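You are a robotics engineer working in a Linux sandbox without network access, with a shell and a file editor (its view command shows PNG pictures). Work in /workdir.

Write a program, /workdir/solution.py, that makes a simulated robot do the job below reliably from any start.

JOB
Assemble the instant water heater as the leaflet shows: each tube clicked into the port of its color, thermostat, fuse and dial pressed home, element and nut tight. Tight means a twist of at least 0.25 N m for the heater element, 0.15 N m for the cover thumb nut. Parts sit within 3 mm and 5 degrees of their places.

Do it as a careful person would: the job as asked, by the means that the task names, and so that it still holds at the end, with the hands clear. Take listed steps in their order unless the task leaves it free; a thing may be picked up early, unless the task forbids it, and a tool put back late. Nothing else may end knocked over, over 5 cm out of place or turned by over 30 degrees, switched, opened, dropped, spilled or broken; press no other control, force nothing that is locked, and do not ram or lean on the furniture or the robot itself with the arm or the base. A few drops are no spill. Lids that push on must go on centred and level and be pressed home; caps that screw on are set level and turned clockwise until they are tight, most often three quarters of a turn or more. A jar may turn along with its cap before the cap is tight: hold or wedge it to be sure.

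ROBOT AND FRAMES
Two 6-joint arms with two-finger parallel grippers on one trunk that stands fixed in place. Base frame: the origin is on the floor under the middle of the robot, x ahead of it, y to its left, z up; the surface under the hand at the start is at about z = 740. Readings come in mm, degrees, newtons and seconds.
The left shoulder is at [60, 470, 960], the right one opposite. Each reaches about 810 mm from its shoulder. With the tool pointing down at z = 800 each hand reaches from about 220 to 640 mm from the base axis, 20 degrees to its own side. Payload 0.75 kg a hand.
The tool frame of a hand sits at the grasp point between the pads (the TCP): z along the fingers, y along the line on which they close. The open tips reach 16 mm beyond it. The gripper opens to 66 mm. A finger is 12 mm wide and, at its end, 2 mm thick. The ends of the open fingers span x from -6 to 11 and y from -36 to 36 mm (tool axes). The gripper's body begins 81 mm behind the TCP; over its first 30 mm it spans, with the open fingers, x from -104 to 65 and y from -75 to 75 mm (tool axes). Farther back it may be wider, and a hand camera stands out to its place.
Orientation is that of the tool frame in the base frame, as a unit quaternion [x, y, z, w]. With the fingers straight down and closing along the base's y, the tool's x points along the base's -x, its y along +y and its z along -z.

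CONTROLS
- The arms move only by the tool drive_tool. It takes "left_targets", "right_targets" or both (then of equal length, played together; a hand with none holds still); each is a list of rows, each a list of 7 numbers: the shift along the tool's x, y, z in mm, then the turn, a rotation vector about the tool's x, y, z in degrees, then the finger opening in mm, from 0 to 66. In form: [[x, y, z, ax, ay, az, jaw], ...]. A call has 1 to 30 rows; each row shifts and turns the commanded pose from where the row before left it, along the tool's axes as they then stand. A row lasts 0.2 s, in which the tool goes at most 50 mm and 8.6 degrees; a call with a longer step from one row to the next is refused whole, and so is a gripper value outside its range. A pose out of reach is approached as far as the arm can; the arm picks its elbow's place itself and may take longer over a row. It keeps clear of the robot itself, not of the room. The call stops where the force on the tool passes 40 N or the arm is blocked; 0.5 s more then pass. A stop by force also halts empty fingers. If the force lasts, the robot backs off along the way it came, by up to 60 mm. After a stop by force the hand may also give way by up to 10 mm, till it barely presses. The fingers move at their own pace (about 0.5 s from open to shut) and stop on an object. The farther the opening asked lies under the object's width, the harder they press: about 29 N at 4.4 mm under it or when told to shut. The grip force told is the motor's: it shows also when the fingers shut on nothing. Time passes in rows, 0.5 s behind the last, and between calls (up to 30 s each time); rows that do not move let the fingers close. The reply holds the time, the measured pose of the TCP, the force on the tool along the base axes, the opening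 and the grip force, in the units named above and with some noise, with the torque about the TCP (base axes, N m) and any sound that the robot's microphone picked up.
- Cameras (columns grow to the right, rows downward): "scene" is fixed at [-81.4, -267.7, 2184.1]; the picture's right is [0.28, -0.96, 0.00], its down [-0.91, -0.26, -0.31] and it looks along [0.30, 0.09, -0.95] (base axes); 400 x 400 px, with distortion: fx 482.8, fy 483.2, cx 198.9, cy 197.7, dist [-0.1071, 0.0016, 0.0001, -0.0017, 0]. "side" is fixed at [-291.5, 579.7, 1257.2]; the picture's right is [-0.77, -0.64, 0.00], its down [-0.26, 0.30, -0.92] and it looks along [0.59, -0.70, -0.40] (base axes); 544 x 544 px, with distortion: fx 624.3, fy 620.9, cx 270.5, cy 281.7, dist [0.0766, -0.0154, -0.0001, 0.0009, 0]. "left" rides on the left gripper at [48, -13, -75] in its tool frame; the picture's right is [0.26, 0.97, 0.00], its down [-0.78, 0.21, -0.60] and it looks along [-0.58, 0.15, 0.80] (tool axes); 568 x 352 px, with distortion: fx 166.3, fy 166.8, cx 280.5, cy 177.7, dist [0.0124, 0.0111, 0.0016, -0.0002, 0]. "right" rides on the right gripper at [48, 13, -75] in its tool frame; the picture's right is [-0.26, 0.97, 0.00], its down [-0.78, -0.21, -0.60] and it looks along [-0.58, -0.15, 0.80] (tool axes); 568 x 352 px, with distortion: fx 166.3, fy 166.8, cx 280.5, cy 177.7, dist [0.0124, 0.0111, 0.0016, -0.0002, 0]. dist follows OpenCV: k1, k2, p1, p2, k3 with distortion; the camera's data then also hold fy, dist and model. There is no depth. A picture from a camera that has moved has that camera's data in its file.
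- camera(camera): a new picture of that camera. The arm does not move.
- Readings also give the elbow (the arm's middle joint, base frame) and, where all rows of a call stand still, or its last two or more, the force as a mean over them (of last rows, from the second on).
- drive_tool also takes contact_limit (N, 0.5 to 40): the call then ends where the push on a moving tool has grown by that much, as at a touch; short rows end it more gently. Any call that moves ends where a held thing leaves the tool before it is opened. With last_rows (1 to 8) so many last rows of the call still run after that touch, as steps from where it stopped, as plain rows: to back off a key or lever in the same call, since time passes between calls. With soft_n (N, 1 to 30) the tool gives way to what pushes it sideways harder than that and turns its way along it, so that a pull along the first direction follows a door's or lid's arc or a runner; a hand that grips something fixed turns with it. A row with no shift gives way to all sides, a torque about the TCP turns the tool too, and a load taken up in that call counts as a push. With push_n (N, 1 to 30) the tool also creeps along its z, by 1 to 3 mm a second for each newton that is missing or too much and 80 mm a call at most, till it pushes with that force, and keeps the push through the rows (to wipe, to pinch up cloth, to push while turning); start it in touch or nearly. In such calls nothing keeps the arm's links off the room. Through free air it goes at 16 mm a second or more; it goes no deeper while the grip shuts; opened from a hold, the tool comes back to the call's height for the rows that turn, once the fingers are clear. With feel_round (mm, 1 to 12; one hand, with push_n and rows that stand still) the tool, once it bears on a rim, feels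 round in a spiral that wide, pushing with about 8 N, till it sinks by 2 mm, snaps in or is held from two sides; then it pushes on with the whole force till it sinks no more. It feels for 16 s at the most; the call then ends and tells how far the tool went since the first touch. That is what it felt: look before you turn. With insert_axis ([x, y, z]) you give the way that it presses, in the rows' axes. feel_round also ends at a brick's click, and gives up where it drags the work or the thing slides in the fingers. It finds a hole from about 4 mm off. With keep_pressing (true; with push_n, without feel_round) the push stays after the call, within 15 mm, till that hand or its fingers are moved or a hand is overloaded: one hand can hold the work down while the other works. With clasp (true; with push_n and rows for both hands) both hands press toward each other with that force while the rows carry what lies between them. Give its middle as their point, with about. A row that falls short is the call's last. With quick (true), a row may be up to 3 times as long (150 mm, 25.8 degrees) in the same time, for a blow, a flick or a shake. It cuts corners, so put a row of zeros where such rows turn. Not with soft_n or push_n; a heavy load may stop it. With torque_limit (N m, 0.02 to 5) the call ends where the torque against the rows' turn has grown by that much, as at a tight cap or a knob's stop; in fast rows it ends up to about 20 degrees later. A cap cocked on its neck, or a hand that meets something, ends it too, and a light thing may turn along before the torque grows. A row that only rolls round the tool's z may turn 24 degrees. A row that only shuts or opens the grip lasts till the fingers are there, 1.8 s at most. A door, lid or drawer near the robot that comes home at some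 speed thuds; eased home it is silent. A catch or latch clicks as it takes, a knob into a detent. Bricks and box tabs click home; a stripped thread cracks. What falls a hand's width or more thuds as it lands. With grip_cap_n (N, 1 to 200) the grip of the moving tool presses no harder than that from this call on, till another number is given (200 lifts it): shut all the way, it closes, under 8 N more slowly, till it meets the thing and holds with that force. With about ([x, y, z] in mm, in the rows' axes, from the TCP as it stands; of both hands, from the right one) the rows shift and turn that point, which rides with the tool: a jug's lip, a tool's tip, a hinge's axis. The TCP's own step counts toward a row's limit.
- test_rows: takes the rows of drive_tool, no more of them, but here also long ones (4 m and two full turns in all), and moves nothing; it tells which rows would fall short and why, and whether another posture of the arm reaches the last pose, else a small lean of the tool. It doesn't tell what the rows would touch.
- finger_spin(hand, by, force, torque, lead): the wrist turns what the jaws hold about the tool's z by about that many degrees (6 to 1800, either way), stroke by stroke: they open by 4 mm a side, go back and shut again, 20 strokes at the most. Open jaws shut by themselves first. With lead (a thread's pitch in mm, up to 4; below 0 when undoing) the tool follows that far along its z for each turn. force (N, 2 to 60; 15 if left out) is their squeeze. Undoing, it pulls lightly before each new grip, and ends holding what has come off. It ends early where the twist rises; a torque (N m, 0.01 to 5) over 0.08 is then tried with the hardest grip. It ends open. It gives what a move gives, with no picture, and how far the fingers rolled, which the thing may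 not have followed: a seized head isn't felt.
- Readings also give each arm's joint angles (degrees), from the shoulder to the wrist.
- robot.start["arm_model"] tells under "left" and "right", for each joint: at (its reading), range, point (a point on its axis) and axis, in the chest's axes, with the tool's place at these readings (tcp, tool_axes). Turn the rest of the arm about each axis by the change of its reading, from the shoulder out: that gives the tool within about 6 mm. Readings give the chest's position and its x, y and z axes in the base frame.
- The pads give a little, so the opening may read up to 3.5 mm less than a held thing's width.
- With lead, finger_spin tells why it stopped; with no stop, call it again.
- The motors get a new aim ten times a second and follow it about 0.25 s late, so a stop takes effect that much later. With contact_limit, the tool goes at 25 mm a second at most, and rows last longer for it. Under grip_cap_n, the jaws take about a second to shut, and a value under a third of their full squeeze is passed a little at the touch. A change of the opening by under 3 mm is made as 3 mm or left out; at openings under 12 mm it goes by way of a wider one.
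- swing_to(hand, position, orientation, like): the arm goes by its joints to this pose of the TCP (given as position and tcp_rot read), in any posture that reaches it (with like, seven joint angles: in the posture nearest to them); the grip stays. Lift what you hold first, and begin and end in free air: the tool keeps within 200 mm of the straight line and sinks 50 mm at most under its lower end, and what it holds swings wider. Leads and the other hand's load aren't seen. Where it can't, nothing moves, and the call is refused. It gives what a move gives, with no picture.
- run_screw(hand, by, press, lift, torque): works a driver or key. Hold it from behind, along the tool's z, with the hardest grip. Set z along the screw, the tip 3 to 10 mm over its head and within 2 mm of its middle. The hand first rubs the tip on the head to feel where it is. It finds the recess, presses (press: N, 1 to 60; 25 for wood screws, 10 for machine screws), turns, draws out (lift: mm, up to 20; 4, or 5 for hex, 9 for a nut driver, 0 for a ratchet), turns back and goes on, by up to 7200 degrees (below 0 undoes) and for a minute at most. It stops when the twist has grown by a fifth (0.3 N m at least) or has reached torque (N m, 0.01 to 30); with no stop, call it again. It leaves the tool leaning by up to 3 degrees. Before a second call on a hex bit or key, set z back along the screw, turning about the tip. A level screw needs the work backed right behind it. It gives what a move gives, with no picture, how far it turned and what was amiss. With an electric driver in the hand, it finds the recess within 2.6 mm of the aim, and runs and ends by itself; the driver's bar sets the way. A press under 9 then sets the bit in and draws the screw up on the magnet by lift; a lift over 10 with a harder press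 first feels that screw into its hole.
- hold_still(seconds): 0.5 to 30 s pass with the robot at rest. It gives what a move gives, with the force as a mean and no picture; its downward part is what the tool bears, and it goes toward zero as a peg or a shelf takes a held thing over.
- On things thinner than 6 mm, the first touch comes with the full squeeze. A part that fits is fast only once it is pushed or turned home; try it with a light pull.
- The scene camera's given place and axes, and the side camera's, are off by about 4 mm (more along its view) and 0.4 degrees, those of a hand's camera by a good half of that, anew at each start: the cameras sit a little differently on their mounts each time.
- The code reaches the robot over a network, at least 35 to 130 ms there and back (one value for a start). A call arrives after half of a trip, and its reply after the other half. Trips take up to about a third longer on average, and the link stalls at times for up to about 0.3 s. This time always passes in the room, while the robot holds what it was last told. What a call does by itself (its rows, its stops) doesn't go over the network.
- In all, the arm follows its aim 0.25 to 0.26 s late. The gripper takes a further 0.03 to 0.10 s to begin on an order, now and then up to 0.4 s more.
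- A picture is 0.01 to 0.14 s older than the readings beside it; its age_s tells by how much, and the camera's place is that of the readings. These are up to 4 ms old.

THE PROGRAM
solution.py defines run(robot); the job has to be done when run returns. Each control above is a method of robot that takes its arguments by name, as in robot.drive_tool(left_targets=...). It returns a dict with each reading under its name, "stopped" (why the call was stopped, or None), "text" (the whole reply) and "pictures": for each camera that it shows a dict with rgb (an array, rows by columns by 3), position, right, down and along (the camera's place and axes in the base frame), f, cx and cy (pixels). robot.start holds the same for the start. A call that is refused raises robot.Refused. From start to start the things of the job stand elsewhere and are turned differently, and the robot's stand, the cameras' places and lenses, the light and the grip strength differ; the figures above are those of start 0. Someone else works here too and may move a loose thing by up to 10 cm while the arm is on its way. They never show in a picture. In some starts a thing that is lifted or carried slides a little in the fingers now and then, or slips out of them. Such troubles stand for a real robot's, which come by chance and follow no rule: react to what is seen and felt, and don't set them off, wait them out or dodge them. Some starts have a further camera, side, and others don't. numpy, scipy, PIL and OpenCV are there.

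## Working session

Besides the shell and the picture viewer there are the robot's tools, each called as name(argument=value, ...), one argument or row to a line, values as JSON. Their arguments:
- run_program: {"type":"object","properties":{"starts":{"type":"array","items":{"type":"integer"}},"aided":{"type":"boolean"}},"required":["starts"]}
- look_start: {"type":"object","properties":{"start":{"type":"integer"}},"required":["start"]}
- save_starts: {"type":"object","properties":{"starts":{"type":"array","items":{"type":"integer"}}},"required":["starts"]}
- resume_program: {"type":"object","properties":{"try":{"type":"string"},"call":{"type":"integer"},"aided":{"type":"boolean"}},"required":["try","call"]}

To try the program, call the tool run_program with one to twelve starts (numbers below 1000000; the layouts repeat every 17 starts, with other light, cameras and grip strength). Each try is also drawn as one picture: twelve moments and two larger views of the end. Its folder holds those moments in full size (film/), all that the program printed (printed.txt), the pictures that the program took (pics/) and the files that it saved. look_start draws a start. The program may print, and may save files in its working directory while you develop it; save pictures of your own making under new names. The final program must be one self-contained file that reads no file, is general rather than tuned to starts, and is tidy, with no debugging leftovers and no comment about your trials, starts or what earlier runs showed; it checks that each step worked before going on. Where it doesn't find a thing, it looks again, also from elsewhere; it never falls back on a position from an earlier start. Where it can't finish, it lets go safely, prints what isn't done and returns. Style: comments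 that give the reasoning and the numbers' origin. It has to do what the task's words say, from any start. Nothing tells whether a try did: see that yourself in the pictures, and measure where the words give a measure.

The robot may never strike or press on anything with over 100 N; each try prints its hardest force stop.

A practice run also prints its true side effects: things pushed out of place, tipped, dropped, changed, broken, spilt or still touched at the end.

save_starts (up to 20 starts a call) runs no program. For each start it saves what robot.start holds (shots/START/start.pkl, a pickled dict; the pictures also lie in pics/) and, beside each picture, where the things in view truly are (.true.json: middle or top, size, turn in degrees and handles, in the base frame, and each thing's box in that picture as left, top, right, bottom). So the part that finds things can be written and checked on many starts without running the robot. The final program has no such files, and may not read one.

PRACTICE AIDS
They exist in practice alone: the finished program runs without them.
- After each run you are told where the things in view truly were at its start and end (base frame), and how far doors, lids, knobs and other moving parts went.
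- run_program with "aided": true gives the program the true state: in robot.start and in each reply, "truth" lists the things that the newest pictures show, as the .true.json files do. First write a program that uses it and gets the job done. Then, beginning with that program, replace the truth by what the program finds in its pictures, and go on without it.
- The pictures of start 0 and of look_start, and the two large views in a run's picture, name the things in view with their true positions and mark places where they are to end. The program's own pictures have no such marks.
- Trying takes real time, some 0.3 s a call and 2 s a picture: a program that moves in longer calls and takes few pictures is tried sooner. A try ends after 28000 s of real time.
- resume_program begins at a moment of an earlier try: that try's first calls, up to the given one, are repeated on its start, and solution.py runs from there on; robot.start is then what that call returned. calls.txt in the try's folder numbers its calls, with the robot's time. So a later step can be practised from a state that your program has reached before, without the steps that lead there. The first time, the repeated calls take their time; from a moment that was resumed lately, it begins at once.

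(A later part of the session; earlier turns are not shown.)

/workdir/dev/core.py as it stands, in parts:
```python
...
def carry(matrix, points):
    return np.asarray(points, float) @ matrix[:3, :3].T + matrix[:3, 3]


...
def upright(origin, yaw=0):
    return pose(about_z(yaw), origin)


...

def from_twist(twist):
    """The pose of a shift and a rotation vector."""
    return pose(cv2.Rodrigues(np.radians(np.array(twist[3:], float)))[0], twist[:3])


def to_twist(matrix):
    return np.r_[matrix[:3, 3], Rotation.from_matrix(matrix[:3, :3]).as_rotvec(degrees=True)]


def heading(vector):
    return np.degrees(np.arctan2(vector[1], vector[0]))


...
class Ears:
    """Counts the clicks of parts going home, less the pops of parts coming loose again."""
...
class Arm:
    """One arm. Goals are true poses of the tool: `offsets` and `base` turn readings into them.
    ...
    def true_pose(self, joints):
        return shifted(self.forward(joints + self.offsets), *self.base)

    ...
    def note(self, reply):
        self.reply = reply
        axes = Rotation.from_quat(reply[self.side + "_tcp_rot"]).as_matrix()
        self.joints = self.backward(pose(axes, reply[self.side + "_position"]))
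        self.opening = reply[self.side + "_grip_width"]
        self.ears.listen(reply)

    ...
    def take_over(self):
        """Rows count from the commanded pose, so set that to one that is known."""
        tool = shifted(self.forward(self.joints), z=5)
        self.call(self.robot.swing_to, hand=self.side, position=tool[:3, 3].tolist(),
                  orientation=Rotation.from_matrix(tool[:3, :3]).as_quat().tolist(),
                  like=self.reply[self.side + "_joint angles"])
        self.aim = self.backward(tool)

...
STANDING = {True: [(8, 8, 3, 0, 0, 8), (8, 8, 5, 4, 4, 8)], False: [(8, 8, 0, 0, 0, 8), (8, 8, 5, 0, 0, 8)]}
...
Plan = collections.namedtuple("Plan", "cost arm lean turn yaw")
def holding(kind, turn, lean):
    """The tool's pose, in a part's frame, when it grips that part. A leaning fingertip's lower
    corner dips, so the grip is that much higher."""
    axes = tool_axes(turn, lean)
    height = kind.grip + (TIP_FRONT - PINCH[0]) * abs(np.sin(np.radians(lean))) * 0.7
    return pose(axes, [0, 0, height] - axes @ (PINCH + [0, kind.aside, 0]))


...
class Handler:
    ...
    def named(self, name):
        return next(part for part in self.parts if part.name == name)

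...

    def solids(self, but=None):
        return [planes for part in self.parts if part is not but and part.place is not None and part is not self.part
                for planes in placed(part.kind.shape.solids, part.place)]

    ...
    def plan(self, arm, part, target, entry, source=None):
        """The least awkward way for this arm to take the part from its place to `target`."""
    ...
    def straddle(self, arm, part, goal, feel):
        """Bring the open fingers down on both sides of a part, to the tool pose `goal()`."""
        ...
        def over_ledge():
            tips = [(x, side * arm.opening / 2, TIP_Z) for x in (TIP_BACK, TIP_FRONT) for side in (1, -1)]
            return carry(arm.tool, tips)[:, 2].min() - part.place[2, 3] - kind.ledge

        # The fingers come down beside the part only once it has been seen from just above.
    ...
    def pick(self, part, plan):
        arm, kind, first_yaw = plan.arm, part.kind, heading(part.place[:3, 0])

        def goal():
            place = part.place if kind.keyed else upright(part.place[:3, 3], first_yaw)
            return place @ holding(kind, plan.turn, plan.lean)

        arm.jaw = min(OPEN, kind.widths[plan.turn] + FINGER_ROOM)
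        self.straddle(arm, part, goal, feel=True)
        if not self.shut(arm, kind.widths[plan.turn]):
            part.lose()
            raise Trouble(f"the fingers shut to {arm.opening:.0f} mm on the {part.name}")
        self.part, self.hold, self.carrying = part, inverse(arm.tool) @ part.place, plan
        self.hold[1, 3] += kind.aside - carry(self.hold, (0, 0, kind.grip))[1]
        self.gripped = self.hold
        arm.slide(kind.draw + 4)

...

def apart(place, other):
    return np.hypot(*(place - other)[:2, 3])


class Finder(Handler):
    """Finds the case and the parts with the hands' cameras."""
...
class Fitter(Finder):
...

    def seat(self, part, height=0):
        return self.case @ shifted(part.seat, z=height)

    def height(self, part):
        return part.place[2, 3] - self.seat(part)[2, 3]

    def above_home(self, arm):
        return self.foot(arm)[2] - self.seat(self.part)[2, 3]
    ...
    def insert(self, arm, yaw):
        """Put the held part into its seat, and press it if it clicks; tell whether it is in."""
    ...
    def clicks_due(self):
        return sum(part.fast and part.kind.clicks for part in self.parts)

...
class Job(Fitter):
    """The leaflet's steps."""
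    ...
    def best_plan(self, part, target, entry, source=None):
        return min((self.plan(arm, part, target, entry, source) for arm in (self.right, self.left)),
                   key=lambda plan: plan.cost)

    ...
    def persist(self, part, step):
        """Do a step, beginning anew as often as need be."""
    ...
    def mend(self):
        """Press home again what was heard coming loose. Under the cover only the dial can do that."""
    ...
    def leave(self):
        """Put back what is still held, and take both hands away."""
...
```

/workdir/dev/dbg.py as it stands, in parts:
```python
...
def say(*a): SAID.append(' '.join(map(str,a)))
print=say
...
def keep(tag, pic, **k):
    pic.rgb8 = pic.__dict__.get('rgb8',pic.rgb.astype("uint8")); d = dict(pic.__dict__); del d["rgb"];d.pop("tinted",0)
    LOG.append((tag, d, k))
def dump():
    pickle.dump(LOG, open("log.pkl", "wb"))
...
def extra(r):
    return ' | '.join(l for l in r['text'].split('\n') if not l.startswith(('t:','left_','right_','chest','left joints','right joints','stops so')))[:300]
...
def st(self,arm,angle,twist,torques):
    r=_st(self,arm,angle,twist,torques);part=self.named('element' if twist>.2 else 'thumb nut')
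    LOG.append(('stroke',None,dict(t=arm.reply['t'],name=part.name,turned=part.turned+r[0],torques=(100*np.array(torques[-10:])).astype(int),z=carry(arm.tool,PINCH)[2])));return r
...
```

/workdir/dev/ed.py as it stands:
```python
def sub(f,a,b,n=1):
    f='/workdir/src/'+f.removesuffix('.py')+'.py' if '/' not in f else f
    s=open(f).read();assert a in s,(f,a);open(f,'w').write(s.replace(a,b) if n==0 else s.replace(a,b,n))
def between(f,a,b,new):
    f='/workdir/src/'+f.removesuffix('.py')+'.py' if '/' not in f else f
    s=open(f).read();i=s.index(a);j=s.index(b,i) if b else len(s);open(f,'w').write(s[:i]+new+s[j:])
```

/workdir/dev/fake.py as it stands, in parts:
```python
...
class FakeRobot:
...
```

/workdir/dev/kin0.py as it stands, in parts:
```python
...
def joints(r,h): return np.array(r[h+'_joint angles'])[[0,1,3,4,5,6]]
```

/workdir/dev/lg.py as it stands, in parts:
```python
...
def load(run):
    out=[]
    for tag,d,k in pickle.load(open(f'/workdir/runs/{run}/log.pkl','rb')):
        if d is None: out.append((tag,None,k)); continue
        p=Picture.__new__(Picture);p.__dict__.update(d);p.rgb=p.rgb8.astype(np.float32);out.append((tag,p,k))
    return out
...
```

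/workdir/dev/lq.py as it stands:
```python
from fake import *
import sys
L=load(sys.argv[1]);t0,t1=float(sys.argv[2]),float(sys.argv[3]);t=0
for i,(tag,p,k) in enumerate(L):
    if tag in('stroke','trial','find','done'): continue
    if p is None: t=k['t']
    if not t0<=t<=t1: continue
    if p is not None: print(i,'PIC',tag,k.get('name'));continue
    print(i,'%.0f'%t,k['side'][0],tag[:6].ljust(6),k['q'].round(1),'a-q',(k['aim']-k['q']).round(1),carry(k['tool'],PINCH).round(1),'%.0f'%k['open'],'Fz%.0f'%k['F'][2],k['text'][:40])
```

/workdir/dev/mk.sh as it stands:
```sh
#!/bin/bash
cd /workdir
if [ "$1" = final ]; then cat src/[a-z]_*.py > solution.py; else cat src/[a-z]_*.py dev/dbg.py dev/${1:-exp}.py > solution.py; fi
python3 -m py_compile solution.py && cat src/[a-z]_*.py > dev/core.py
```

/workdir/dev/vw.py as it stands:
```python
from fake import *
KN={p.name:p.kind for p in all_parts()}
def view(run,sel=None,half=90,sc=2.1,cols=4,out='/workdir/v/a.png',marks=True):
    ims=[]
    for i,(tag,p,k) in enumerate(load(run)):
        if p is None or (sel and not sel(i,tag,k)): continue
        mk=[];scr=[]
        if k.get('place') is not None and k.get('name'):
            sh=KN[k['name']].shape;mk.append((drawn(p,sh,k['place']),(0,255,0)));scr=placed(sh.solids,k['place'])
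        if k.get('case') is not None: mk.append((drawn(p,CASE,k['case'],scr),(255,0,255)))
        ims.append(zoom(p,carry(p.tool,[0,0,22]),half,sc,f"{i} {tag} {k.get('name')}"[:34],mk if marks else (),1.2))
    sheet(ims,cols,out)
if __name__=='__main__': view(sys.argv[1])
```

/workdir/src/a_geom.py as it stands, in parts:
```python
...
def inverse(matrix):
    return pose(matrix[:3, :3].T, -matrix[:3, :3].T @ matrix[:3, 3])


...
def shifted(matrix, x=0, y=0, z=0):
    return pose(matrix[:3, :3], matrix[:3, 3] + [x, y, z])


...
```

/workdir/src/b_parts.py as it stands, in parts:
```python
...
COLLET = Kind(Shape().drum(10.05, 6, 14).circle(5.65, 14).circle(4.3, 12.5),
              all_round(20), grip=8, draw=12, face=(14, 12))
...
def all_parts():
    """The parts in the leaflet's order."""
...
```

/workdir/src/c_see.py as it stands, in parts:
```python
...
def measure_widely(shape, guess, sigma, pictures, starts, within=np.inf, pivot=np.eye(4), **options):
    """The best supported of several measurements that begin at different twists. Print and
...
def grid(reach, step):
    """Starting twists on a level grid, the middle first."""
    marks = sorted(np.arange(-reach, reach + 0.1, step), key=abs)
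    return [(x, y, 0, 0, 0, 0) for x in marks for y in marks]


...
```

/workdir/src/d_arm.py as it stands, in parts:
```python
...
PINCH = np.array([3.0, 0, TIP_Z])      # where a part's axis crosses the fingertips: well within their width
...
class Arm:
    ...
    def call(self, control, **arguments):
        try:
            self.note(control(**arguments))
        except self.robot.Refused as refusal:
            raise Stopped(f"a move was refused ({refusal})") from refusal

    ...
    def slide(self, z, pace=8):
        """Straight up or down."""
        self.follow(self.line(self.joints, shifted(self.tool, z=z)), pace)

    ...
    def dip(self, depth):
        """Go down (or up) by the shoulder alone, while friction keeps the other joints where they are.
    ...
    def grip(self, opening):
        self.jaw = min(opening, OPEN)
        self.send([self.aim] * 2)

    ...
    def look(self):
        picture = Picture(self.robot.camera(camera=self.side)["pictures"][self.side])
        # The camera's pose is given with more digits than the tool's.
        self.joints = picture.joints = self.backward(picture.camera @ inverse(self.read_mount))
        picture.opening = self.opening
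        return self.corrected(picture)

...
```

View /workdir/v/a.png

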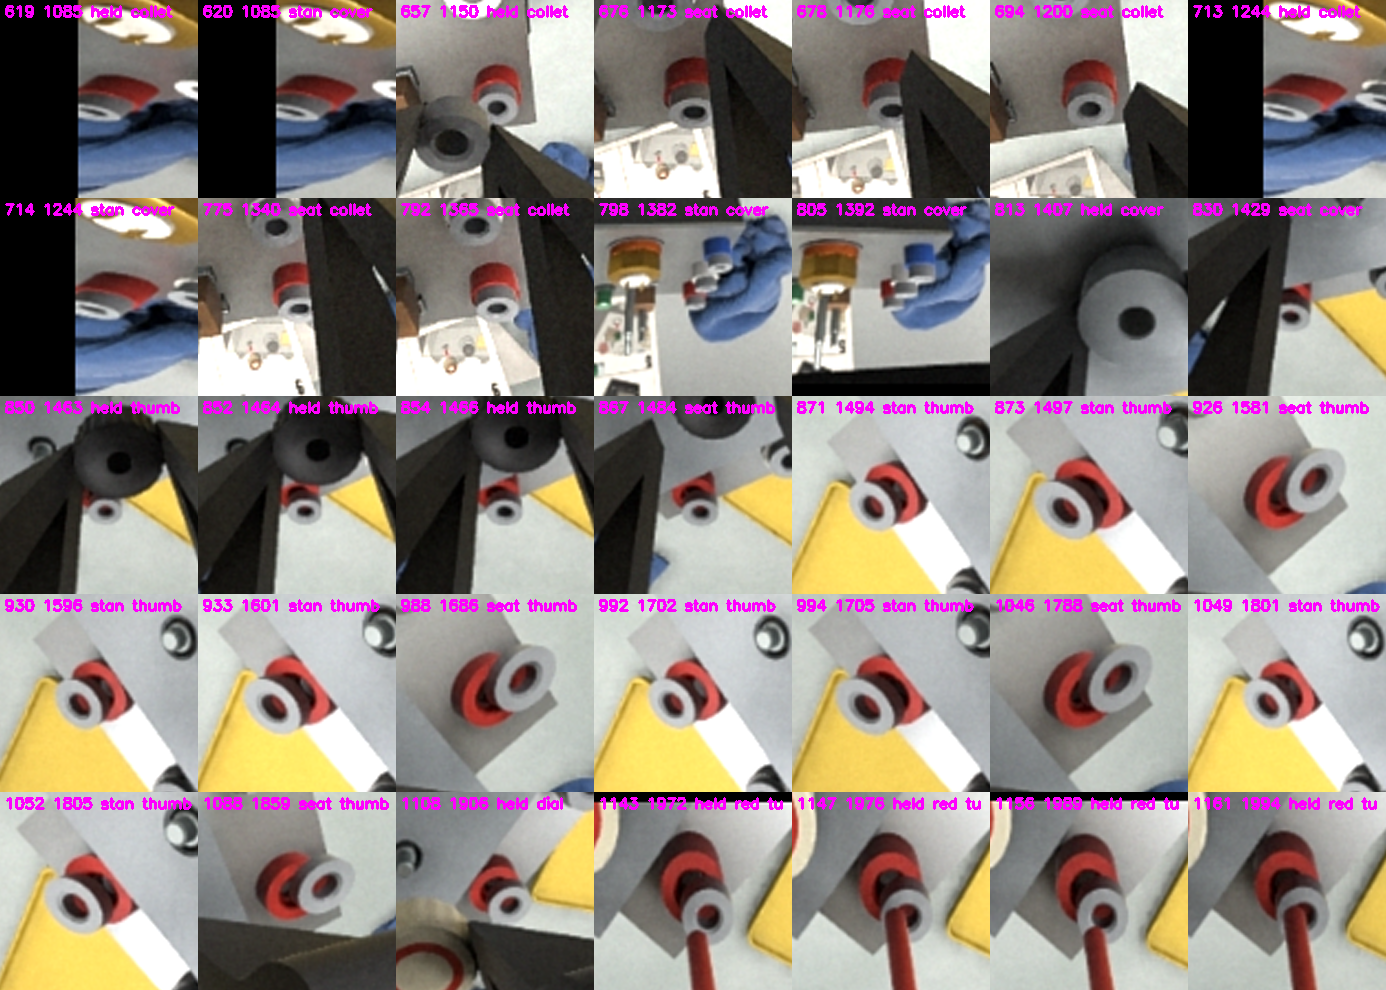

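```bash
cd /workdir/dev; cat fake.py | head -60; python3 - <<'EOF'
from vw import *
for run,name,ids in(('034_start54','collet for the white port',(1359,1361,1363,1367,1377,1385)),('027_start24','collet for the red port',(871,926,988,1088,1143))):
    L=load(run);case=None
    part=next(p for p in all_parts() if p.name==name)
    for i,(tag,p,k) in enumerate(L):
        if k.get('case') is not None: case=k['case']
        if i in ids:
            seat=case@part.seat
            for z in(0,6):
                g=shifted(seat,z=z)
                ms=[measure_widely(COLLET.shape,g,s,[p],grid(8,4),12) for s in STANDING[False]]
                print(run,i,z,[(round(m.support,2),(inverse(seat)@m.place)[:3,3].round(1).tolist()) for m in ms])
EOF
```

```text
from lg import *
class FakeRobot:
    def __init__(s,n): s.start=pickle.load(open(f'/workdir/shots/{n}/start.pkl','rb'))
def fullJ(A,q):
    T=A.forward(q);J=[]
    for e in np.eye(6):
        T2=A.forward(q+.01*e);J.append(np.r_[(T2[:3,3]-T[:3,3])/1000,Rotation.from_matrix(T2[:3,:3]@T[:3,:3].T).as_rotvec()]/np.radians(.01))
    return np.array(J).T
034_start54 1359 0 [(np.float64(0.81), [4.9, 4.9, -0.0]), (np.float64(0.81), [4.8, 4.9, -0.4])]
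034_start54 1359 6 [(np.float64(0.74), [6.4, 3.7, 6.0]), (np.float64(0.82), [5.1, 4.7, 0.7])]
034_start54 1361 0 [(np.float64(0.69), [5.0, 4.8, -0.0]), (np.float64(0.72), [4.4, 4.7, -2.0])]
034_start54 1361 6 [(np.float64(0.61), [6.2, -0.0, 6.0]), (np.float64(0.68), [6.4, 4.8, 4.5])]
034_start54 1363 0 [(np.float64(0.8), [5.0, 4.9, -0.0]), (np.float64(0.82), [5.0, 5.4, -1.2])]
034_start54 1363 6 [(np.float64(0.7), [5.2, 2.9, 6.0]), (np.float64(0.8), [5.0, 4.9, -0.0])]
034_start54 1367 0 [(np.float64(0.68), [5.4, 5.1, 0.0]), (np.float64(0.54), [5.0, 3.9, -1.9])]
034_start54 1367 6 [(np.float64(0.43), [0.4, -2.8, 6.0]), (np.float64(0.75), [8.1, 9.2, 9.2])]
034_start54 1377 0 [(np.float64(0.81), [3.1, 5.1, 0.0]), (np.float64(0.79), [3.4, 5.4, 0.4])]
034_start54 1377 6 [(np.float64(0.32), [-0.8, -1.2, 6.0]), (np.float64(0.72), [3.9, 5.9, 1.0])]
034_start54 1385 0 [(np.float64(0.4), [0.1, -0.1, 0.0]), (np.float64(0.4), [0.5, 0.2, 0.6])]
034_start54 1385 6 [(np.float64(0.34), [-1.3, -0.4, 6.0]), (np.float64(0.49), [3.1, 7.5, 3.8])]
027_start24 871 0 [(np.float64(0.81), [-0.1, 7.0, -0.0]), (np.float64(0.82), [0.0, 7.9, -1.3])]
027_start24 871 6 [(np.float64(0.69), [-0.3, 3.3, 6.0]), (np.float64(0.82), [-0.1, 7.4, -0.5])]
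027_start24 926 0 [(np.float64(0.84), [0.1, 7.1, -0.0]), (np.float64(0.84), [0.2, 7.2, -0.3])]
027_start24 926 6 [(np.float64(0.58), [-3.0, 5.2, 6.0]), (np.float64(0.84), [0.0, 7.0, 0.1])]
027_start24 988 0 [(np.float64(0.88), [0.1, 7.1, -0.0]), (np.float64(0.89), [0.2, 7.2, -0.2])]
027_start24 988 6 [(np.float64(0.57), [-3.1, 5.2, 6.0]), (np.float64(0.89), [-0.0, 7.0, 0.1])]
027_start24 1088 0 [(np.float64(0.82), [0.1, 7.1, -0.0]), (np.float64(0.82), [0.3, 7.2, -0.3])]
027_start24 1088 6 [(np.float64(0.59), [-3.4, 4.7, 6.0]), (np.float64(0.84), [0.1, 7.0, 0.1])]
027_start24 1143 0 [(np.float64(0.75), [0.3, 7.0, -0.0]), (np.float64(0.75), [0.4, 7.3, -0.6])]
027_start24 1143 6 [(np.float64(0.62), [-1.5, 4.2, 6.0]), (np.float64(0.75), [0.2, 7.0, 0.1])]
```

```bash
cd /workdir; tail -25 runs/030_start24/solution.py; wc -l runs/0{28,29,30}_start24/calls.txt; awk '$2>2268 && $2<2312' runs/034_start54/calls.txt; ls shots | tr '\n' ' '; ls dev; cat dev/lg.py
```

```text
def run(robot):
    robot.camera(camera="scene")
  812 runs/028_start24/calls.txt
  821 runs/029_start24/calls.txt
  823 runs/030_start24/calls.txt
 2456 total
1346 2269.3 s drive_tool
1347 2271.1 s drive_tool
1348 2272.5 s drive_tool
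1349 2273.7 s drive_tool
1350 2276.3 s drive_tool
1351 2277.2 s swing_to
1352 2277.3 s camera
1353 2278.9 s drive_tool
1354 2280.9 s drive_tool
1355 2281.0 s camera
1356 2285.3 s drive_tool
1357 2285.4 s camera
1358 2292.1 s drive_tool
1359 2293.1 s drive_tool
1360 2293.2 s camera
1361 2294.1 s swing_to
1362 2296.8 s drive_tool
1363 2303.8 s drive_tool
1364 2305.8 s drive_tool
1365 2308.0 s drive_tool
1366 2308.1 s camera
1367 2310.2 s drive_tool
0 1 10 11 12 13 14 15 16 2 3 4 5 6 7 8 9 an1.py
an2.py
an3.py
ba_case.py
bias.py
case_ba.pkl
core.py
dbg.py
e1.py
e2.py
e3.py
e4.py
e5.py
e6.py
ed.py
exp.py
exp2.py
exp3.py
fake.py
fd.py
fd2.py
fing.py
fit0.py
fs.py
fs2.py
fs3.py
fs4.py
full.py
geo.py
gfit.py
hook.py
kin0.py
lay.py
lg.py
lib0.py
lint.py
lq.py
mk.sh
mkds.py
obs12.pkl
ov.py
refit.py
say.sh
sheet.py
t1.py
t10.py
t11.py
t12.py
t13.py
t14.py
t15.py
t16.py
t17.py
t18.py
t19.py
t2.py
t20.py
t21.py
t22.py
t23.py
t24.py
t25.py
t26.py
t27.py
t28.py
t29.py
t3.py
t30.py
t4.py
t5.py
t6.py
t7.py
t8.py
t9.py
t9b.py
vw.py
import pickle,sys,numpy as np,cv2
sys.path.insert(0,'/workdir/dev')
from core import *
from sheet import *
np.set_printoptions(suppress=True,linewidth=200,precision=2)
def load(run):
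    out=[]
    for tag,d,k in pickle.load(open(f'/workdir/runs/{run}/log.pkl','rb')):
        if d is None: out.append((tag,None,k)); continue
        p=Picture.__new__(Picture);p.__dict__.update(d);p.rgb=p.rgb8.astype(np.float32);out.append((tag,p,k))
    return out
def zoom(p,point,half,sc,tag='',marks=(),gain=1.):
    """crop round a 3d point; marks: list of (points3d,colour)"""
    c=p.pixels(np.array(point,float)) if len(point)==3 else np.array(point,float)
    M=np.array([[sc,0,half*sc-c[0]*sc],[0,sc,half*sc-c[1]*sc]],float)
    im=cv2.warpAffine(np.clip(p.rgb*gain,0,255).astype('uint8'),M,(int(2*half*sc),)*2,flags=cv2.INTER_CUBIC)
    for P,col in marks:
        if len(P)==0: continue
        for u in p.pixels(P)@M[:,:2].T+M[:,2]:
            if np.all(abs(u)<1e4): cv2.circle(im,tuple((u*16).astype(int).tolist()),12,col,-1,cv2.LINE_AA,4)
    cv2.putText(im,tag,(4,16),0,0.5,(255,0,255),2);return im
def drawn(p,shape,place,screens=()):
    e=shape.outline(carry(inverse(place),p.camera[:3,3]));P=carry(place,e[:,:3]);return P[p.shows(P,screens)]
def plan(p,place,z,x0,x1,y0,y1,k=6):
    X,Y=np.meshgrid(np.arange(x0*k,x1*k)/k,np.arange(y1*k,y0*k,-1)/k)
    u=p.pixels(carry(place,np.stack([X,Y,0*X+z],-1))).astype(np.float32)
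    return np.clip(cv2.remap(p.rgb,u,None,cv2.INTER_CUBIC),0,255).astype('uint8')
```

```bash
cd /workdir/dev; python3 - <<'EOF'
import pickle,glob,numpy as np,collections
S=collections.defaultdict(list)
for f in sorted(glob.glob('../runs/03[134]_start*/log.pkl')):
    L=pickle.load(open(f,'rb'))
    for i,(tag,p,k) in enumerate(L):
        if tag=='trial' and k['ok']: S[k['name'][:6]].append(k['b'][2])
for n,v in S.items(): print(n,len(v),np.percentile(v,[0,5,25,50,75,95,100]).round(1))
EOF
```

```text
gasket 35 [-1.  -0.6 -0.1  0.3  0.7  1.5  1.9]
elemen 28 [-70.9   4.3   5.    5.2   5.6   6.7   6.8]
thermo 29 [-0.   0.1  0.6  0.9  1.2  1.6  1.8]
fuse 35 [-2.2 -1.8 -0.1  0.9  1.2  1.7  2.4]
collet 78 [-1.4 -0.9 -0.2  0.3  1.   2.6  3.6]
cover 26 [-0.9 -0.7 -0.3  0.1  0.5  1.8  1.9]
thumb  26 [5.2 5.4 5.7 6.  6.3 6.7 6.9]
dial 26 [1.7 2.1 2.7 4.  5.6 6.1 7.1]
blue t 36 [-136.3   -6.3   -0.2    0.5    1.6    3.     3.1]
white  24 [0.3 0.3 0.8 1.2 1.4 2.7 3.9]
red tu 24 [-2.  -0.6 -0.   0.7  1.4  1.6  3.1]
```

save_starts(
  starts=[54,24],
)

```text
shots/54: start.pkl, pics/000_scene.true.json, pics/000_right.true.json, pics/000_left.true.json, pics/000_side.true.json
shots/24: start.pkl, pics/000_scene.true.json, pics/000_right.true.json, pics/000_left.true.json, pics/000_side.true.json
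```

```bash
cd /workdir; cat > /tmp/e4.py <<'EOF'
import sys; sys.path.insert(0,'/workdir/dev')
from ed import *
sub('g_find','''def apart(place, other):
    return np.hypot(*(place - other)[:2, 3])


''','')
sub('a_geom','''def from_twist(twist):''','''def apart(place, other):
    return np.hypot(*(place - other)[:2, 3])


def from_twist(twist):''')
sub('h_steps','''    def seat(self, part, height=0):
        return self.case @ shifted(part.seat, z=height)

''','')
sub('f_hands','''    def solids(self, but=None):''','''    def seat(self, part, height=0):
        return self.case @ shifted(part.seat, z=height)

    def on_port(self, part):
        return part.kind is COLLET and apart(part.place, self.seat(part)) < 14

    def solids(self, but=None):''')
sub('f_hands','''            return carry(arm.tool, tips)[:, 2].min() - part.place[2, 3] - kind.ledge
''','''            ledge = self.case[2, 3] if self.on_port(part) else part.place[2, 3] + kind.ledge
            return carry(arm.tool, tips)[:, 2].min() - ledge
''')
sub('f_hands','''        arm, kind, first_yaw = plan.arm, part.kind, heading(part.place[:3, 0])

        def goal():
            place = part.place if kind.keyed else upright(part.place[:3, 3], first_yaw)
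            return place @ holding(kind, plan.turn, plan.lean)
''','''        arm, kind, first_yaw = plan.arm, part.kind, heading(part.place[:3, 0])
        # A port is wider than its collet, so there the fingertips keep 4.5 mm clear of it instead of 2.
        higher = 2.5 if self.on_port(part) else 0

        def goal():
            place = part.place if kind.keyed else upright(part.place[:3, 3], first_yaw)
            return shifted(place, z=higher) @ holding(kind, plan.turn, plan.lean)
''')
EOF
python3 /tmp/e4.py
cat > dev/res.py <<'EOF'

class Proxy:
    def __init__(s,r,start): s.r,s.start=r,start
    def __getattr__(s,n): return getattr(s.r,n)
def main(robot):
    cfg=pickle.load(open('/workdir/dev/res.pkl','rb'))
    job=Job(Proxy(robot,pickle.load(open(f"/workdir/shots/{cfg['start']}/start.pkl",'rb'))))
    for arm in(job.left,job.right):
        arm.offsets,arm.base,arm.mount=cfg[arm.side];arm.fingers_seen=True;arm.note(robot.start);arm.aim=arm.joints.copy()
    job.case=cfg['case']
    for part in job.parts:
        if part.name in cfg['loose']: part.place=cfg['loose'][part.name]
        else:
            part.place,part.fitted=job.seat(part),True;part.fast=part.caught=bool(part.kind.clicks or part.kind.thread)
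    job.ears.clicks=job.clicks_due();job.left.parked=cfg['side']!='left';job.right.parked=cfg['side']!='right'
    job.carrying=Plan(0,job.right,0,0,0)
    for arm in(job.left,job.right): arm.take_over()
    try:
        for n in cfg['todo']: job.persist(job.named(n),job.install);job.mend()
    except GivenUp: say('gave up')
    job.leave()
EOF
cat > dev/mkres.py <<'EOF'
from fake import *
run,tmax,side=sys.argv[1],float(sys.argv[2]),sys.argv[3];n=int(run.split('start')[1])
L=load(run);R=FakeRobot(n);cfg=dict(start=n,side=side);t=0;st={'left':[],'right':[]};mount={};s=None
for tag,p,k in L:
    if p is None: t=k['t']
    if t>tmax: break
    if 'q' in k:
        s=k['side']
        if t>100: st[s].append((k['q'],k['tool']))
    if p is not None and p.tool is not None and t>100: mount[s]=inverse(p.tool)@p.camera
    if k.get('case') is not None: cfg['case']=k['case']
for s in st:
    A=Arm(R,s,Ears());S=st[s][-200::5]
    def err(v):
        A.offsets,A.base=v[:6],v[6:];return np.ravel([to_twist(inverse(T)@A.true_pose(q)) for q,T in S])
    r=least_squares(err,np.zeros(9));print(s,r.x,abs(r.fun).max());cfg[s]=(r.x[:6],r.x[6:],mount[s])
cfg['loose']=eval(sys.argv[4]);cfg['todo']=list(cfg['loose'])
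pickle.dump(cfg,open('res.pkl','wb'))
EOF
dev/mk.sh res; cd dev; python3 mkres.py 034_start54 2277 right "{'white tube':upright((505,-341,744)),'red tube':upright((505,-411,744))}"; python3 lint.py core.py
```

```text
left [-1.66  0.27 -0.15  4.44  0.27  1.43  4.42 -9.    0.63] 3.410605131648481e-13
right [-0.    0.   -0.13 -1.36  0.14 -0.5   0.   -0.    0.02] 2.2737367544323206e-13
unused [] []
long []
```

resume_program(
  try="034_start54",
  call=1352,
)

```text
start 54: the program ran to its end; ended at 2905 s after 306 calls; force stops 4, the hardest at 40 N; side effects: none; picture: runs/036_start54/film.png
truly, at the start (base frame, mm): instant heater case middle [459.0, -69.0, 839.0], turned -121.0 degrees; heater gasket middle [321.0, 271.0, 748.0], turned -93.0 degrees; port collet middle [404.0, -272.0, 751.0], turned -90.0 degrees; port collet middle [404.0, -342.0, 751.0], turned -90.0 degrees; port collet middle [404.0, -412.0, 751.0], turned -90.0 degrees; wiring cover middle [506.0, 190.0, 768.0], turned -93.0 degrees; heater element middle [318.0, 131.0, 790.0], turned -93.0 degrees; thermostat middle [322.0, 201.0, 766.0], turned -93.0 degrees; thermal fuse middle [396.0, 267.0, 752.0], turned -93.0 degrees; cover thumb nut middle [324.0, -292.0, 750.0], turned -90.0 degrees; thermostat dial middle [324.0, -392.0, 751.0], turned -90.0 degrees; blue inlet tube middle [504.0, -271.0, 794.0], turned -90.0 degrees; white vent tube middle [504.0, -341.0, 794.0], turned -90.0 degrees; red outlet tube middle [504.0, -411.0, 794.0], turned -90.0 degrees; tube tray middle [424.0, -342.0, 757.0], turned -90.0 degrees; heater tray middle [422.0, 195.0, 778.0], turned -93.0 degrees
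truly, at the end (base frame, mm): instant heater case middle [473.0, -66.0, 839.0], turned -115.0 degrees; heater gasket middle [475.0, -15.0, 883.0], turned 168.0 degrees; port collet middle [519.0, -92.0, 892.0], turned -34.0 degrees; port collet middle [494.0, -135.0, 892.0], turned -90.0 degrees; port collet middle [540.0, -35.0, 892.0], turned 70.0 degrees; wiring cover middle [455.0, -58.0, 903.0], turned -115.0 degrees; heater element middle [475.0, -15.0, 861.0], turned -119.0 degrees; thermostat middle [447.0, -111.0, 902.0], turned -115.0 degrees; thermal fuse middle [413.0, -95.0, 887.0], turned 125.0 degrees; cover thumb nut middle [453.0, -63.0, 934.0], turned -98.0 degrees; thermostat dial middle [447.0, -111.0, 922.0], turned -57.0 degrees; blue inlet tube middle [540.0, -36.0, 929.0], turned -53.0 degrees; white vent tube middle [504.0, -341.0, 794.0], turned -90.0 degrees; red outlet tube middle [504.0, -411.0, 794.0], turned -90.0 degrees; tube tray middle [424.0, -341.0, 757.0], turned -90.0 degrees; heater tray middle [421.0, 194.0, 778.0], turned -93.0 degrees
```

```bash
cd /workdir/dev; cut -c1-200 ../runs/036_start54/say.txt; python3 lq.py 036_start54 2290 2420 | cut -c1-170
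```

```text
   ! 2277 taken
   ! 2277 taken
   t 2295 uuuu ['install', 'put_in', 'see_seated']
Trouble: the collet for the white port is not seen in its seat.
   ! 2330 stopped in row 1 (right hand): the force on the tool passed its limit at 40 N (the readings are from after the stop); the commanded pose is now the measured one
   t 2330  ['install', 'put_in', 'fetch', 'take', 'pick', 'shut', 'send']
Trouble: stopped in row 1 (right hand): the force on the tool passed its limit at 40 N (the readings are from after the stop); the commanded pose is now the measured one.
   ! 2363 stopped in row 1 (right hand): the force on the tool passed its limit at 40 N (the readings are from after the stop); the commanded pose is now the measured one
   t 2363  ['install', 'put_in', 'fetch', 'take', 'pick', 'shut', 'send']
Trouble: stopped in row 1 (right hand): the force on the tool passed its limit at 40 N (the readings are from after the stop); the commanded pose is now the measured one.
   ! 2365 stopped in row 2 (right hand): the force on the tool passed its limit at 40 N (the readings are from after the stop); the commanded pose is now the measured one
Trouble: stopped in row 2 (right hand): the force on the tool passed its limit at 40 N (the readings are from after the stop); the commanded pose is now the measured one.
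   t 2375  ['install', 'put_in', 'fetch', 'take', 'pick', 'straddle', 'ss', 'see_standing']
Trouble: the collet for the white port is not where it was seen.
   t 2422  ['install', 'put_in', 'insert', 'approach', 'sc', 'see_case']
Trouble: the case is not where it was seen.
   t 2495  ['install', 'put_in', 'insert', 'approach', 'hover', 'held_goal']
Trouble: the collet for the white port lies too far askew in the fingers.
   t 2560  ['install', 'put_in', 'fetch', 'take', 'pick']
Trouble: the fingers shut to 0 mm on the collet for the white port.
   t 2667  ['install', 'put_in', 'fetch', 'take', 'locate']
Trouble: the collet for the white port cannot be found.
   t 2782  ['install', 'put_in', 'fetch', 'take', 'locate']
Trouble: the collet for the white port cannot be found.
   t 2896  ['install', 'put_in', 'fetch', 'take', 'locate']
Trouble: the collet for the white port cannot be found.
gave up
6 2295 r follow [43.3 40.4 36.7 -7.7 93.3 62.8] a-q [-0.  -1.8  0.8  0.1 -1.   0.1] [ 493.3 -104.7 1007. ] 65 Fz-1 
7 PIC unseated collet for the white port
8 2299 r follow [ 43.3  50.3  11.2  -8.1 109.9  60.8] a-q [-0.  -1.7  1.5  0.1 -1.5 -0.1] [ 490.1 -107.4 1038. ] 65 Fz0 
9 2308 r follow [ 33.8  39.8  39.5  19.2  88.4 -85.5] a-q [-0.  -1.2 -1.1  0.1  0.2 -0.1] [ 503.4  -96.8 1006.7] 38 Fz-1 
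10 2310 r follow [ 33.8  47.9  39.   19.1  89.  -85.4] a-q [-0.1 -1.2 -0.5  0.2 -0.3 -0.2] [503.9 -96.8 928. ] 38 Fz-2 
11 PIC standing collet for the white port
12 2312 r follow [ 33.2  46.6  41.5  19.1  87.6 -86.6] a-q [-0.  -1.1 -1.2  0.3  0.5  0.2] [ 506.5 -103.2  927.8] 38 Fz-0 
13 2316 r dip    [ 33.2  51.   40.8  19.2  88.2 -86.2] a-q [-0.  -0.9 -0.5  0.2 -0.2 -0.2] [ 502.8 -105.2  887.5] 38 Fz-1 
14 2317 r dip    [ 33.2  51.1  40.9  19.1  88.  -86.3] a-q [-0.  -0.6 -0.6  0.2  0.1 -0.1] [ 503.6 -104.9  886.3] 38 Fz2 
15 2318 r dip    [ 33.2  51.6  40.8  19.1  88.2 -86.4] a-q [-0.  -0.8 -0.5  0.3 -0.2 -0. ] [ 502.6 -105.7  882. ] 38 Fz-1 
16 2320 r dip    [ 33.2  51.5  40.9  19.2  87.7 -86.4] a-q [-0.  -0.4 -0.6  0.2  0.4  0. ] [ 503.9 -104.5  881.6] 38 Fz3 
17 2321 r dip    [ 33.1  51.7  40.6  19.4  87.9 -86.4] a-q [ 0.  -0.2 -0.3 -0.   0.1 -0. ] [ 504.  -104.5  881.6] 38 Fz6 
18 2323 r dip    [ 33.1  50.2  40.3  19.   88.3 -86.4] a-q [ 0.1 -2.5  0.   0.3 -0.3 -0.1] [ 505.8 -105.1  897.9] 38 Fz-0 
19 2324 r dip    [ 33.1  49.4  40.6  19.   88.  -86.3] a-q [ 0.  -2.2 -0.3  0.3  0.  -0.1] [ 506.4 -104.5  904.2] 38 Fz-2 
20 2326 r dip    [ 33.1  49.4  41.5  19.3  87.9 -86.6] a-q [ 0.1 -0.6 -1.2  0.   0.2  0.2] [ 503.8 -105.1  899.7] 38 Fz-1 
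21 PIC standing collet for the white port
22 2328 r nudge  [ 33.1  49.4  41.3  19.7  87.5 -86.5] a-q [ 0.1 -0.6 -1.   0.2  0.2  0. ] [ 504.8 -103.1  900.8] 38 Fz-1 
23 2329 r dip    [ 33.1  49.8  41.4  19.7  87.6 -86.4] a-q [ 0.1 -0.6 -1.1  0.2  0.1 -0.1] [ 503.8 -103.5  897.1] 38 Fz-2 
24 2330 r grip   [ 32.7  49.7  41.1  19.2  87.8 -86.4] a-q [0. 0. 0. 0. 0. 0.] [ 507.5 -107.4  898.8] 21 Fz-2 stopped in row 1 (right hand): the force
25 2331 r grip   [ 32.8  49.8  40.9  19.1  88.3 -86.4] a-q [-0.  -0.1  0.2  0.1 -0.5  0. ] [ 506.4 -108.   899. ] 32 Fz-2 
26 2335 r follow [ 32.8  51.1  33.   19.   96.  -84.4] a-q [-0.  -1.5  0.4  0.1 -0.9 -0.1] [ 503.6 -110.6  927.3] 32 Fz-4 
27 2337 r follow [ 32.8  43.5  33.5  18.7  95.6 -84.5] a-q [-0.  -1.5 -1.3  0.2  0.5  0.1] [ 503.7 -111.4  999. ] 38 Fz5 
28 2340 r follow [ 33.6  33.8  50.9  18.4  78.7 -73. ] a-q [-0.1 -1.4 -0.7  0.3  0.2 -0.1] [ 505.9 -102.5 1006.2] 38 Fz3 
29 2342 r follow [ 33.6  41.8  51.   18.6  78.9 -73.1] a-q [-0.1 -1.4 -0.8  0.1  0.1  0. ] [ 505.2 -101.9  924.3] 38 Fz-1 
30 PIC standing collet for the white port
31 2344 r nudge  [ 33.6  41.8  50.7  18.5  78.5 -73.3] a-q [-0.1 -1.4 -0.5  0.3 -0.3  0. ] [ 507.5 -100.9  926.1] 38 Fz-1 
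32 2348 r dip    [ 33.6  45.7  50.7  18.7  78.2 -73.3] a-q [-0.1 -0.5 -0.5  0.1  0.1  0. ] [ 505.5 -102.   887.8] 38 Fz2 
33 2349 r dip    [ 33.6  46.1  50.5  18.6  78.5 -73.1] a-q [-0.1 -0.6 -0.3  0.1 -0.2 -0.1] [ 505.1 -102.3  884.7] 38 Fz2 
34 2350 r dip    [ 33.6  46.1  51.1  18.7  78.1 -73.3] a-q [-0.1 -0.3 -0.9  0.   0.2  0.1] [ 504.1 -102.6  881.8] 38 Fz2 
35 2351 r dip    [ 33.6  46.3  50.8  18.8  78.3 -73.3] a-q [-0.1 -0.1 -0.6 -0.  -0.1  0. ] [ 504.1 -102.7  881.7] 38 Fz6 
36 2352 r dip    [ 33.6  46.3  50.8  18.7  78.3 -73.1] a-q [-0.1  0.3 -0.6  0.1 -0.  -0.2] [ 504.4 -102.7  881.7] 38 Fz8 
37 2355 r dip    [ 33.5  44.5  50.5  18.5  78.3 -73.2] a-q [-0.  -2.2 -0.3  0.3 -0.1 -0.1] [ 507.5 -101.9  901.1] 38 Fz-1 
38 PIC standing collet for the white port
39 2357 r follow [ 33.5  44.4  50.3  18.4  79.5 -72.7] a-q [ 0.1 -1.2 -0.7  0.2 -0.3 -0.2] [ 504.4 -103.8  902.7] 38 Fz-2 
40 2358 r nudge  [ 33.6  44.4  50.3  18.8  78.9 -73. ] a-q [ 0.1 -1.2 -0.7  0.3  0.  -0.2] [ 505.5 -101.5  903.2] 38 Fz0 
41 2360 r dip    [ 33.6  44.8  50.3  18.7  78.8 -72.9] a-q [ 0.1 -0.7 -0.6  0.4  0.1 -0.2] [ 505.6 -101.1  899.5] 38 Fz-0 
42 2361 r dip    [ 33.6  44.9  50.3  18.7  78.7 -72.9] a-q [ 0.1 -0.5 -0.6  0.4  0.2 -0.2] [ 505.8 -101.   898.6] 38 Fz2 
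43 2362 r dip    [ 33.6  44.8  50.6  18.9  78.5 -73.1] a-q [ 0.1 -0.4 -1.   0.2  0.5 -0.1] [ 505.5 -101.2  897.2] 38 Fz1 
44 2363 r grip   [ 32.4  46.2  50.   15.7  79.  -73.5] a-q [0. 0. 0. 0. 0. 0.] [ 517.5 -120.2  883.4] 0 Fz3 stopped in row 1 (right hand): the force
45 2365 r grip   [ 32.5  45.5  50.1  17.1  78.7 -73. ] a-q [0. 0. 0. 0. 0. 0.] [ 516.3 -114.9  891.3] 20 Fz-1 stopped in row 2 (right hand): the force
46 2368 r follow [ 32.4  45.7  44.7  16.8  84.6 -71.5] a-q [ 0.  -1.7 -0.6  0.2  0.2 -0. ] [ 515.4 -116.4  916.9] 20 Fz1 
47 2371 r follow [ 32.4  37.1  44.3  16.6  84.6 -71.4] a-q [-0.  -1.5 -0.4  0.2  0.1 -0.1] [ 516.5 -116.1 1005.9] 38 Fz5 
48 2372 r follow [ 33.7  34.1  50.1  18.6  79.5 -73.1] a-q [-0.  -1.4 -0.5  0.1 -0.3  0.2] [ 504.5 -101.1 1007.3] 38 Fz-6 
49 2375 r follow [ 33.7  41.8  50.   18.3  79.6 -72.7] a-q [-0.  -1.1 -0.4  0.4 -0.4 -0.1] [ 506.2 -101.4  929.2] 38 Fz-2 
50 PIC lost collet for the white port
51 2379 r follow [ 33.7  42.8  42.8  17.8  86.2 -70.8] a-q [-0.  -1.8  0.2  0.2 -0.4 -0.2] [ 506.7 -102.   958.1] 38 Fz0 
52 2380 r follow [ 33.7  38.3  42.5  17.6  86.4 -70.7] a-q [-0.  -1.5 -0.6  0.2 -0.1 -0. ] [ 505.8 -103.4 1003.9] 66 Fz1 
53 2385 r follow [35.6 26.7 62.   1.3 73.4  0.5] a-q [-0.1 -1.3 -0.4  0.1 -0.1 -0. ] [ 508.4 -149.2 1002.7] 66 Fz1 
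54 PIC over None
55 2387 r follow [34.8 32.2 52.6  1.6 77.7  0.3] a-q [ 0.1 -1.3 -0.2 -0.2 -0.7  0.2] [ 528.4 -143.8 1003.6] 66 Fz-6 
56 PIC over None
57 2395 r follow [  32.    38.6   40.7   14.8   95.1 -115.5] a-q [ 0.  -1.6 -0.4  0.   0.1  0.1] [ 500.6 -138.4 1004.3] 38 Fz5 
58 2398 r follow [  32.1   47.5   41.6   14.5   94.6 -115.5] a-q [-0.  -1.3 -1.3  0.3  0.6  0.1] [ 500.1 -139.5  913.5] 38 Fz2 
59 PIC standing collet for the white port
60 2400 r nudge  [  32.1   47.5   40.9   14.9   96.  -115.5] a-q [-0.  -1.3 -0.6  0.2 -0.4  0.2] [ 497.3 -139.8  917.9] 38 Fz-5 
61 2403 r dip    [  32.1   50.1   41.2   15.    95.1 -115.4] a-q [-0.  -0.5 -0.9  0.1  0.6  0.1] [ 496.9 -139.4  891.7] 38 Fz3 
62 2404 r dip    [  32.    50.6   41.3   15.1   95.3 -115.4] a-q [ 0.  -0.7 -0.9  0.1  0.3  0.1] [ 495.5 -140.5  886.8] 38 Fz0 
63 2405 r dip    [  32.    50.9   41.4   15.    95.4 -115.4] a-q [ 0.  -0.6 -1.1  0.1  0.2  0.1] [ 494.2 -141.3  883.3] 38 Fz-3 
64 2406 r dip    [  32.1   51.3   40.8   15.    95.6 -115.3] a-q [ 0.  -0.6 -0.5  0.1  0.   0.1] [ 495.1 -140.7  882.1] 38 Fz-1 
65 2408 r dip    [  32.    51.5   40.5   15.1   95.8 -115.4] a-q [ 0.  -0.5 -0.1  0.1 -0.2  0.2] [ 495.3 -140.5  882. ] 38 Fz6 
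66 2409 r dip    [  32.    50.9   40.    15.    95.8 -115.4] a-q [ 0.  -2.6  0.4  0.1 -0.2  0.2] [ 497.8 -139.4  890.5] 38 Fz0 
67 2410 r dip    [  32.    50.7   40.1   15.    96.4 -115.5] a-q [ 0.  -2.9  0.2  0.2 -0.8  0.2] [ 495.7 -140.9  891.7] 38 Fz-5 
68 PIC standing collet for the white port
69 2412 r dip    [  32.    49.5   40.5   15.    95.9 -115.2] a-q [ 0.  -2.4 -0.2  0.1 -0.3 -0.1] [ 497.  -139.7  900.3] 38 Fz-2 
70 2413 r dip    [  32.    50.    40.8   15.    95.6 -115.3] a-q [ 0.  -0.8 -0.5  0.2 -0.   0.1] [ 496.8 -140.3  894.9] 38 Fz-1 
71 2414 r grip   [  32.    49.9   40.9   14.9   95.5 -115.3] a-q [ 0.  -0.7 -0.5  0.2  0.1  0.1] [ 497.1 -139.9  894.9] 19 Fz1 
72 2416 r follow [  32.1   49.8   37.6   14.8   98.4 -114.7] a-q [-0.  -1.1 -0.8  0.2  0.2  0.2] [ 497.7 -140.   912.7] 19 Fz-1 
73 2419 r follow [  32.    39.8   37.6   14.7   98.2 -114.6] a-q [ 0.1 -1.2 -0.7  0.2  0.3 -0.2] [ 499.3 -140.5 1008.7] 19 Fz3 
```

```bash
cd /workdir/dev; python3 - <<'EOF'
from vw import *
view('036_start54',lambda i,tag,k:i in(11,21,30,38,50,54,59,68),half=85,sc=2,cols=4,marks=False)
EOF
```

```text
(no output)
```

View /workdir/v/a.png

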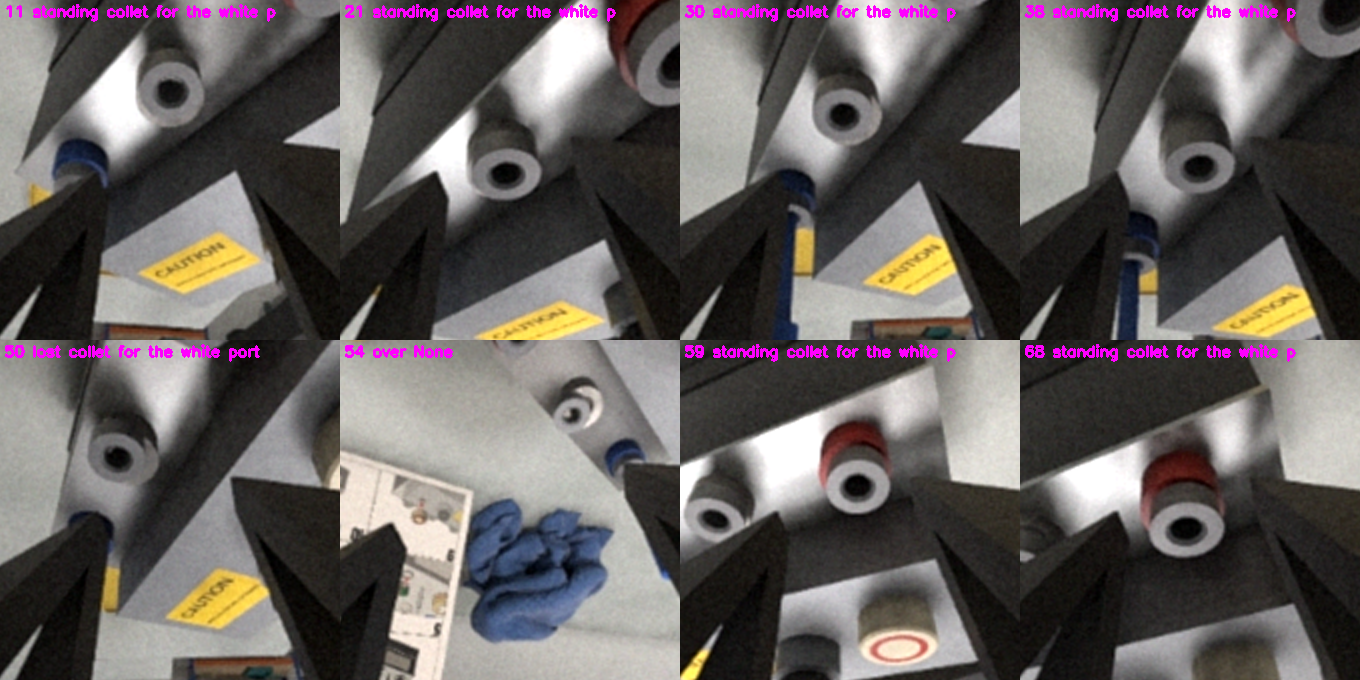

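```bash
cd /workdir; cp dev/res.py dev/res2.py; cat >> dev/res2.py <<'EOF'

def trial(job):
    arm=job.right;part=job.named('collet for the white port');part.fitted=False
    plan=job.best_plan(part,job.seat(part),22)
    def goal(): return shifted(upright(part.place[:3,3],heading(job.case[:3,0])),z=2.5)@holding(COLLET,plan.turn,plan.lean)
    arm.jaw=38;job.straddle(arm,part,goal,True)
    def rep(tag): say(tag,carry(arm.tool,PINCH).round(1),arm.opening,arm.reply['right_gripper_force'],arm.reply['right_force'],extra(arm.reply)[:50])
    rep('open')
    try:
        for cap in(2,5,10):
            arm.jaw=0;arm.call(job.robot.drive_tool,right_targets=[[0]*7]*6,grip_cap_n=cap);rep('cap%d'%cap)
            keep('x',arm.look(),name=part.name)
            if arm.opening>22.5: continue
            for k in range(3):
                arm.dip(-4);rep('up')
            keep('x',arm.look(),name=part.name)
            break
    except Trouble as e: rep('stopped')
    try:
        arm.grip(34);arm.take_over();arm.slide(25);keep('x',arm.look(),name=part.name)
    except Trouble as e: rep('stopped')
    raise GivenUp
Job.persist=lambda self,part,step: trial(self)
Job.leave=lambda self:None
EOF
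dev/mk.sh res2
```

```text
(no output)
```

resume_program(
  try="034_start54",
  call=1352,
)

```text
start 54: the program ran to its end; ended at 2311 s after 22 calls; force stops 2, the hardest at 40 N; side effects: none; picture: runs/037_start54/film.png
truly, at the start (base frame, mm): instant heater case middle [459.0, -69.0, 839.0], turned -121.0 degrees; heater gasket middle [321.0, 271.0, 748.0], turned -93.0 degrees; port collet middle [404.0, -272.0, 751.0], turned -90.0 degrees; port collet middle [404.0, -342.0, 751.0], turned -90.0 degrees; port collet middle [404.0, -412.0, 751.0], turned -90.0 degrees; wiring cover middle [506.0, 190.0, 768.0], turned -93.0 degrees; heater element middle [318.0, 131.0, 790.0], turned -93.0 degrees; thermostat middle [322.0, 201.0, 766.0], turned -93.0 degrees; thermal fuse middle [396.0, 267.0, 752.0], turned -93.0 degrees; cover thumb nut middle [324.0, -292.0, 750.0], turned -90.0 degrees; thermostat dial middle [324.0, -392.0, 751.0], turned -90.0 degrees; blue inlet tube middle [504.0, -271.0, 794.0], turned -90.0 degrees; white vent tube middle [504.0, -341.0, 794.0], turned -90.0 degrees; red outlet tube middle [504.0, -411.0, 794.0], turned -90.0 degrees; tube tray middle [424.0, -342.0, 757.0], turned -90.0 degrees; heater tray middle [422.0, 195.0, 778.0], turned -93.0 degrees
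truly, at the end (base frame, mm): instant heater case middle [461.0, -72.0, 839.0], turned -120.0 degrees; port collet middle [507.0, -106.0, 892.0], turned -3.0 degrees; port collet middle [475.0, -143.0, 892.0], turned -123.0 degrees; port collet middle [530.0, -49.0, 892.0], turned 72.0 degrees; wiring cover middle [444.0, -63.0, 903.0], turned -121.0 degrees; cover thumb nut middle [441.0, -67.0, 934.0], turned -104.0 degrees; thermostat dial middle [431.0, -115.0, 922.0], turned -63.0 degrees; blue inlet tube middle [530.0, -49.0, 929.0], turned -59.0 degrees; white vent tube middle [504.0, -341.0, 794.0], turned -90.0 degrees; red outlet tube middle [504.0, -411.0, 794.0], turned -90.0 degrees; tube tray middle [424.0, -341.0, 757.0], turned -90.0 degrees; heater tray middle [421.0, 194.0, 778.0], turned -93.0 degrees; instant water heater leaflet middle [796.0, -302.0, 873.0], turned -94.0 degrees; blue work t-shirt middle [827.0, 48.0, 780.0], its own corners (two of the hem, then the upper outer ends) [[710.0, 58.0, 742.0], [838.0, 67.0, 742.0], [726.0, -56.0, 742.0], [754.0, 119.0, 741.0]], the middle of its top edge [961.0, 24.0, 745.0], 13% lying open
```

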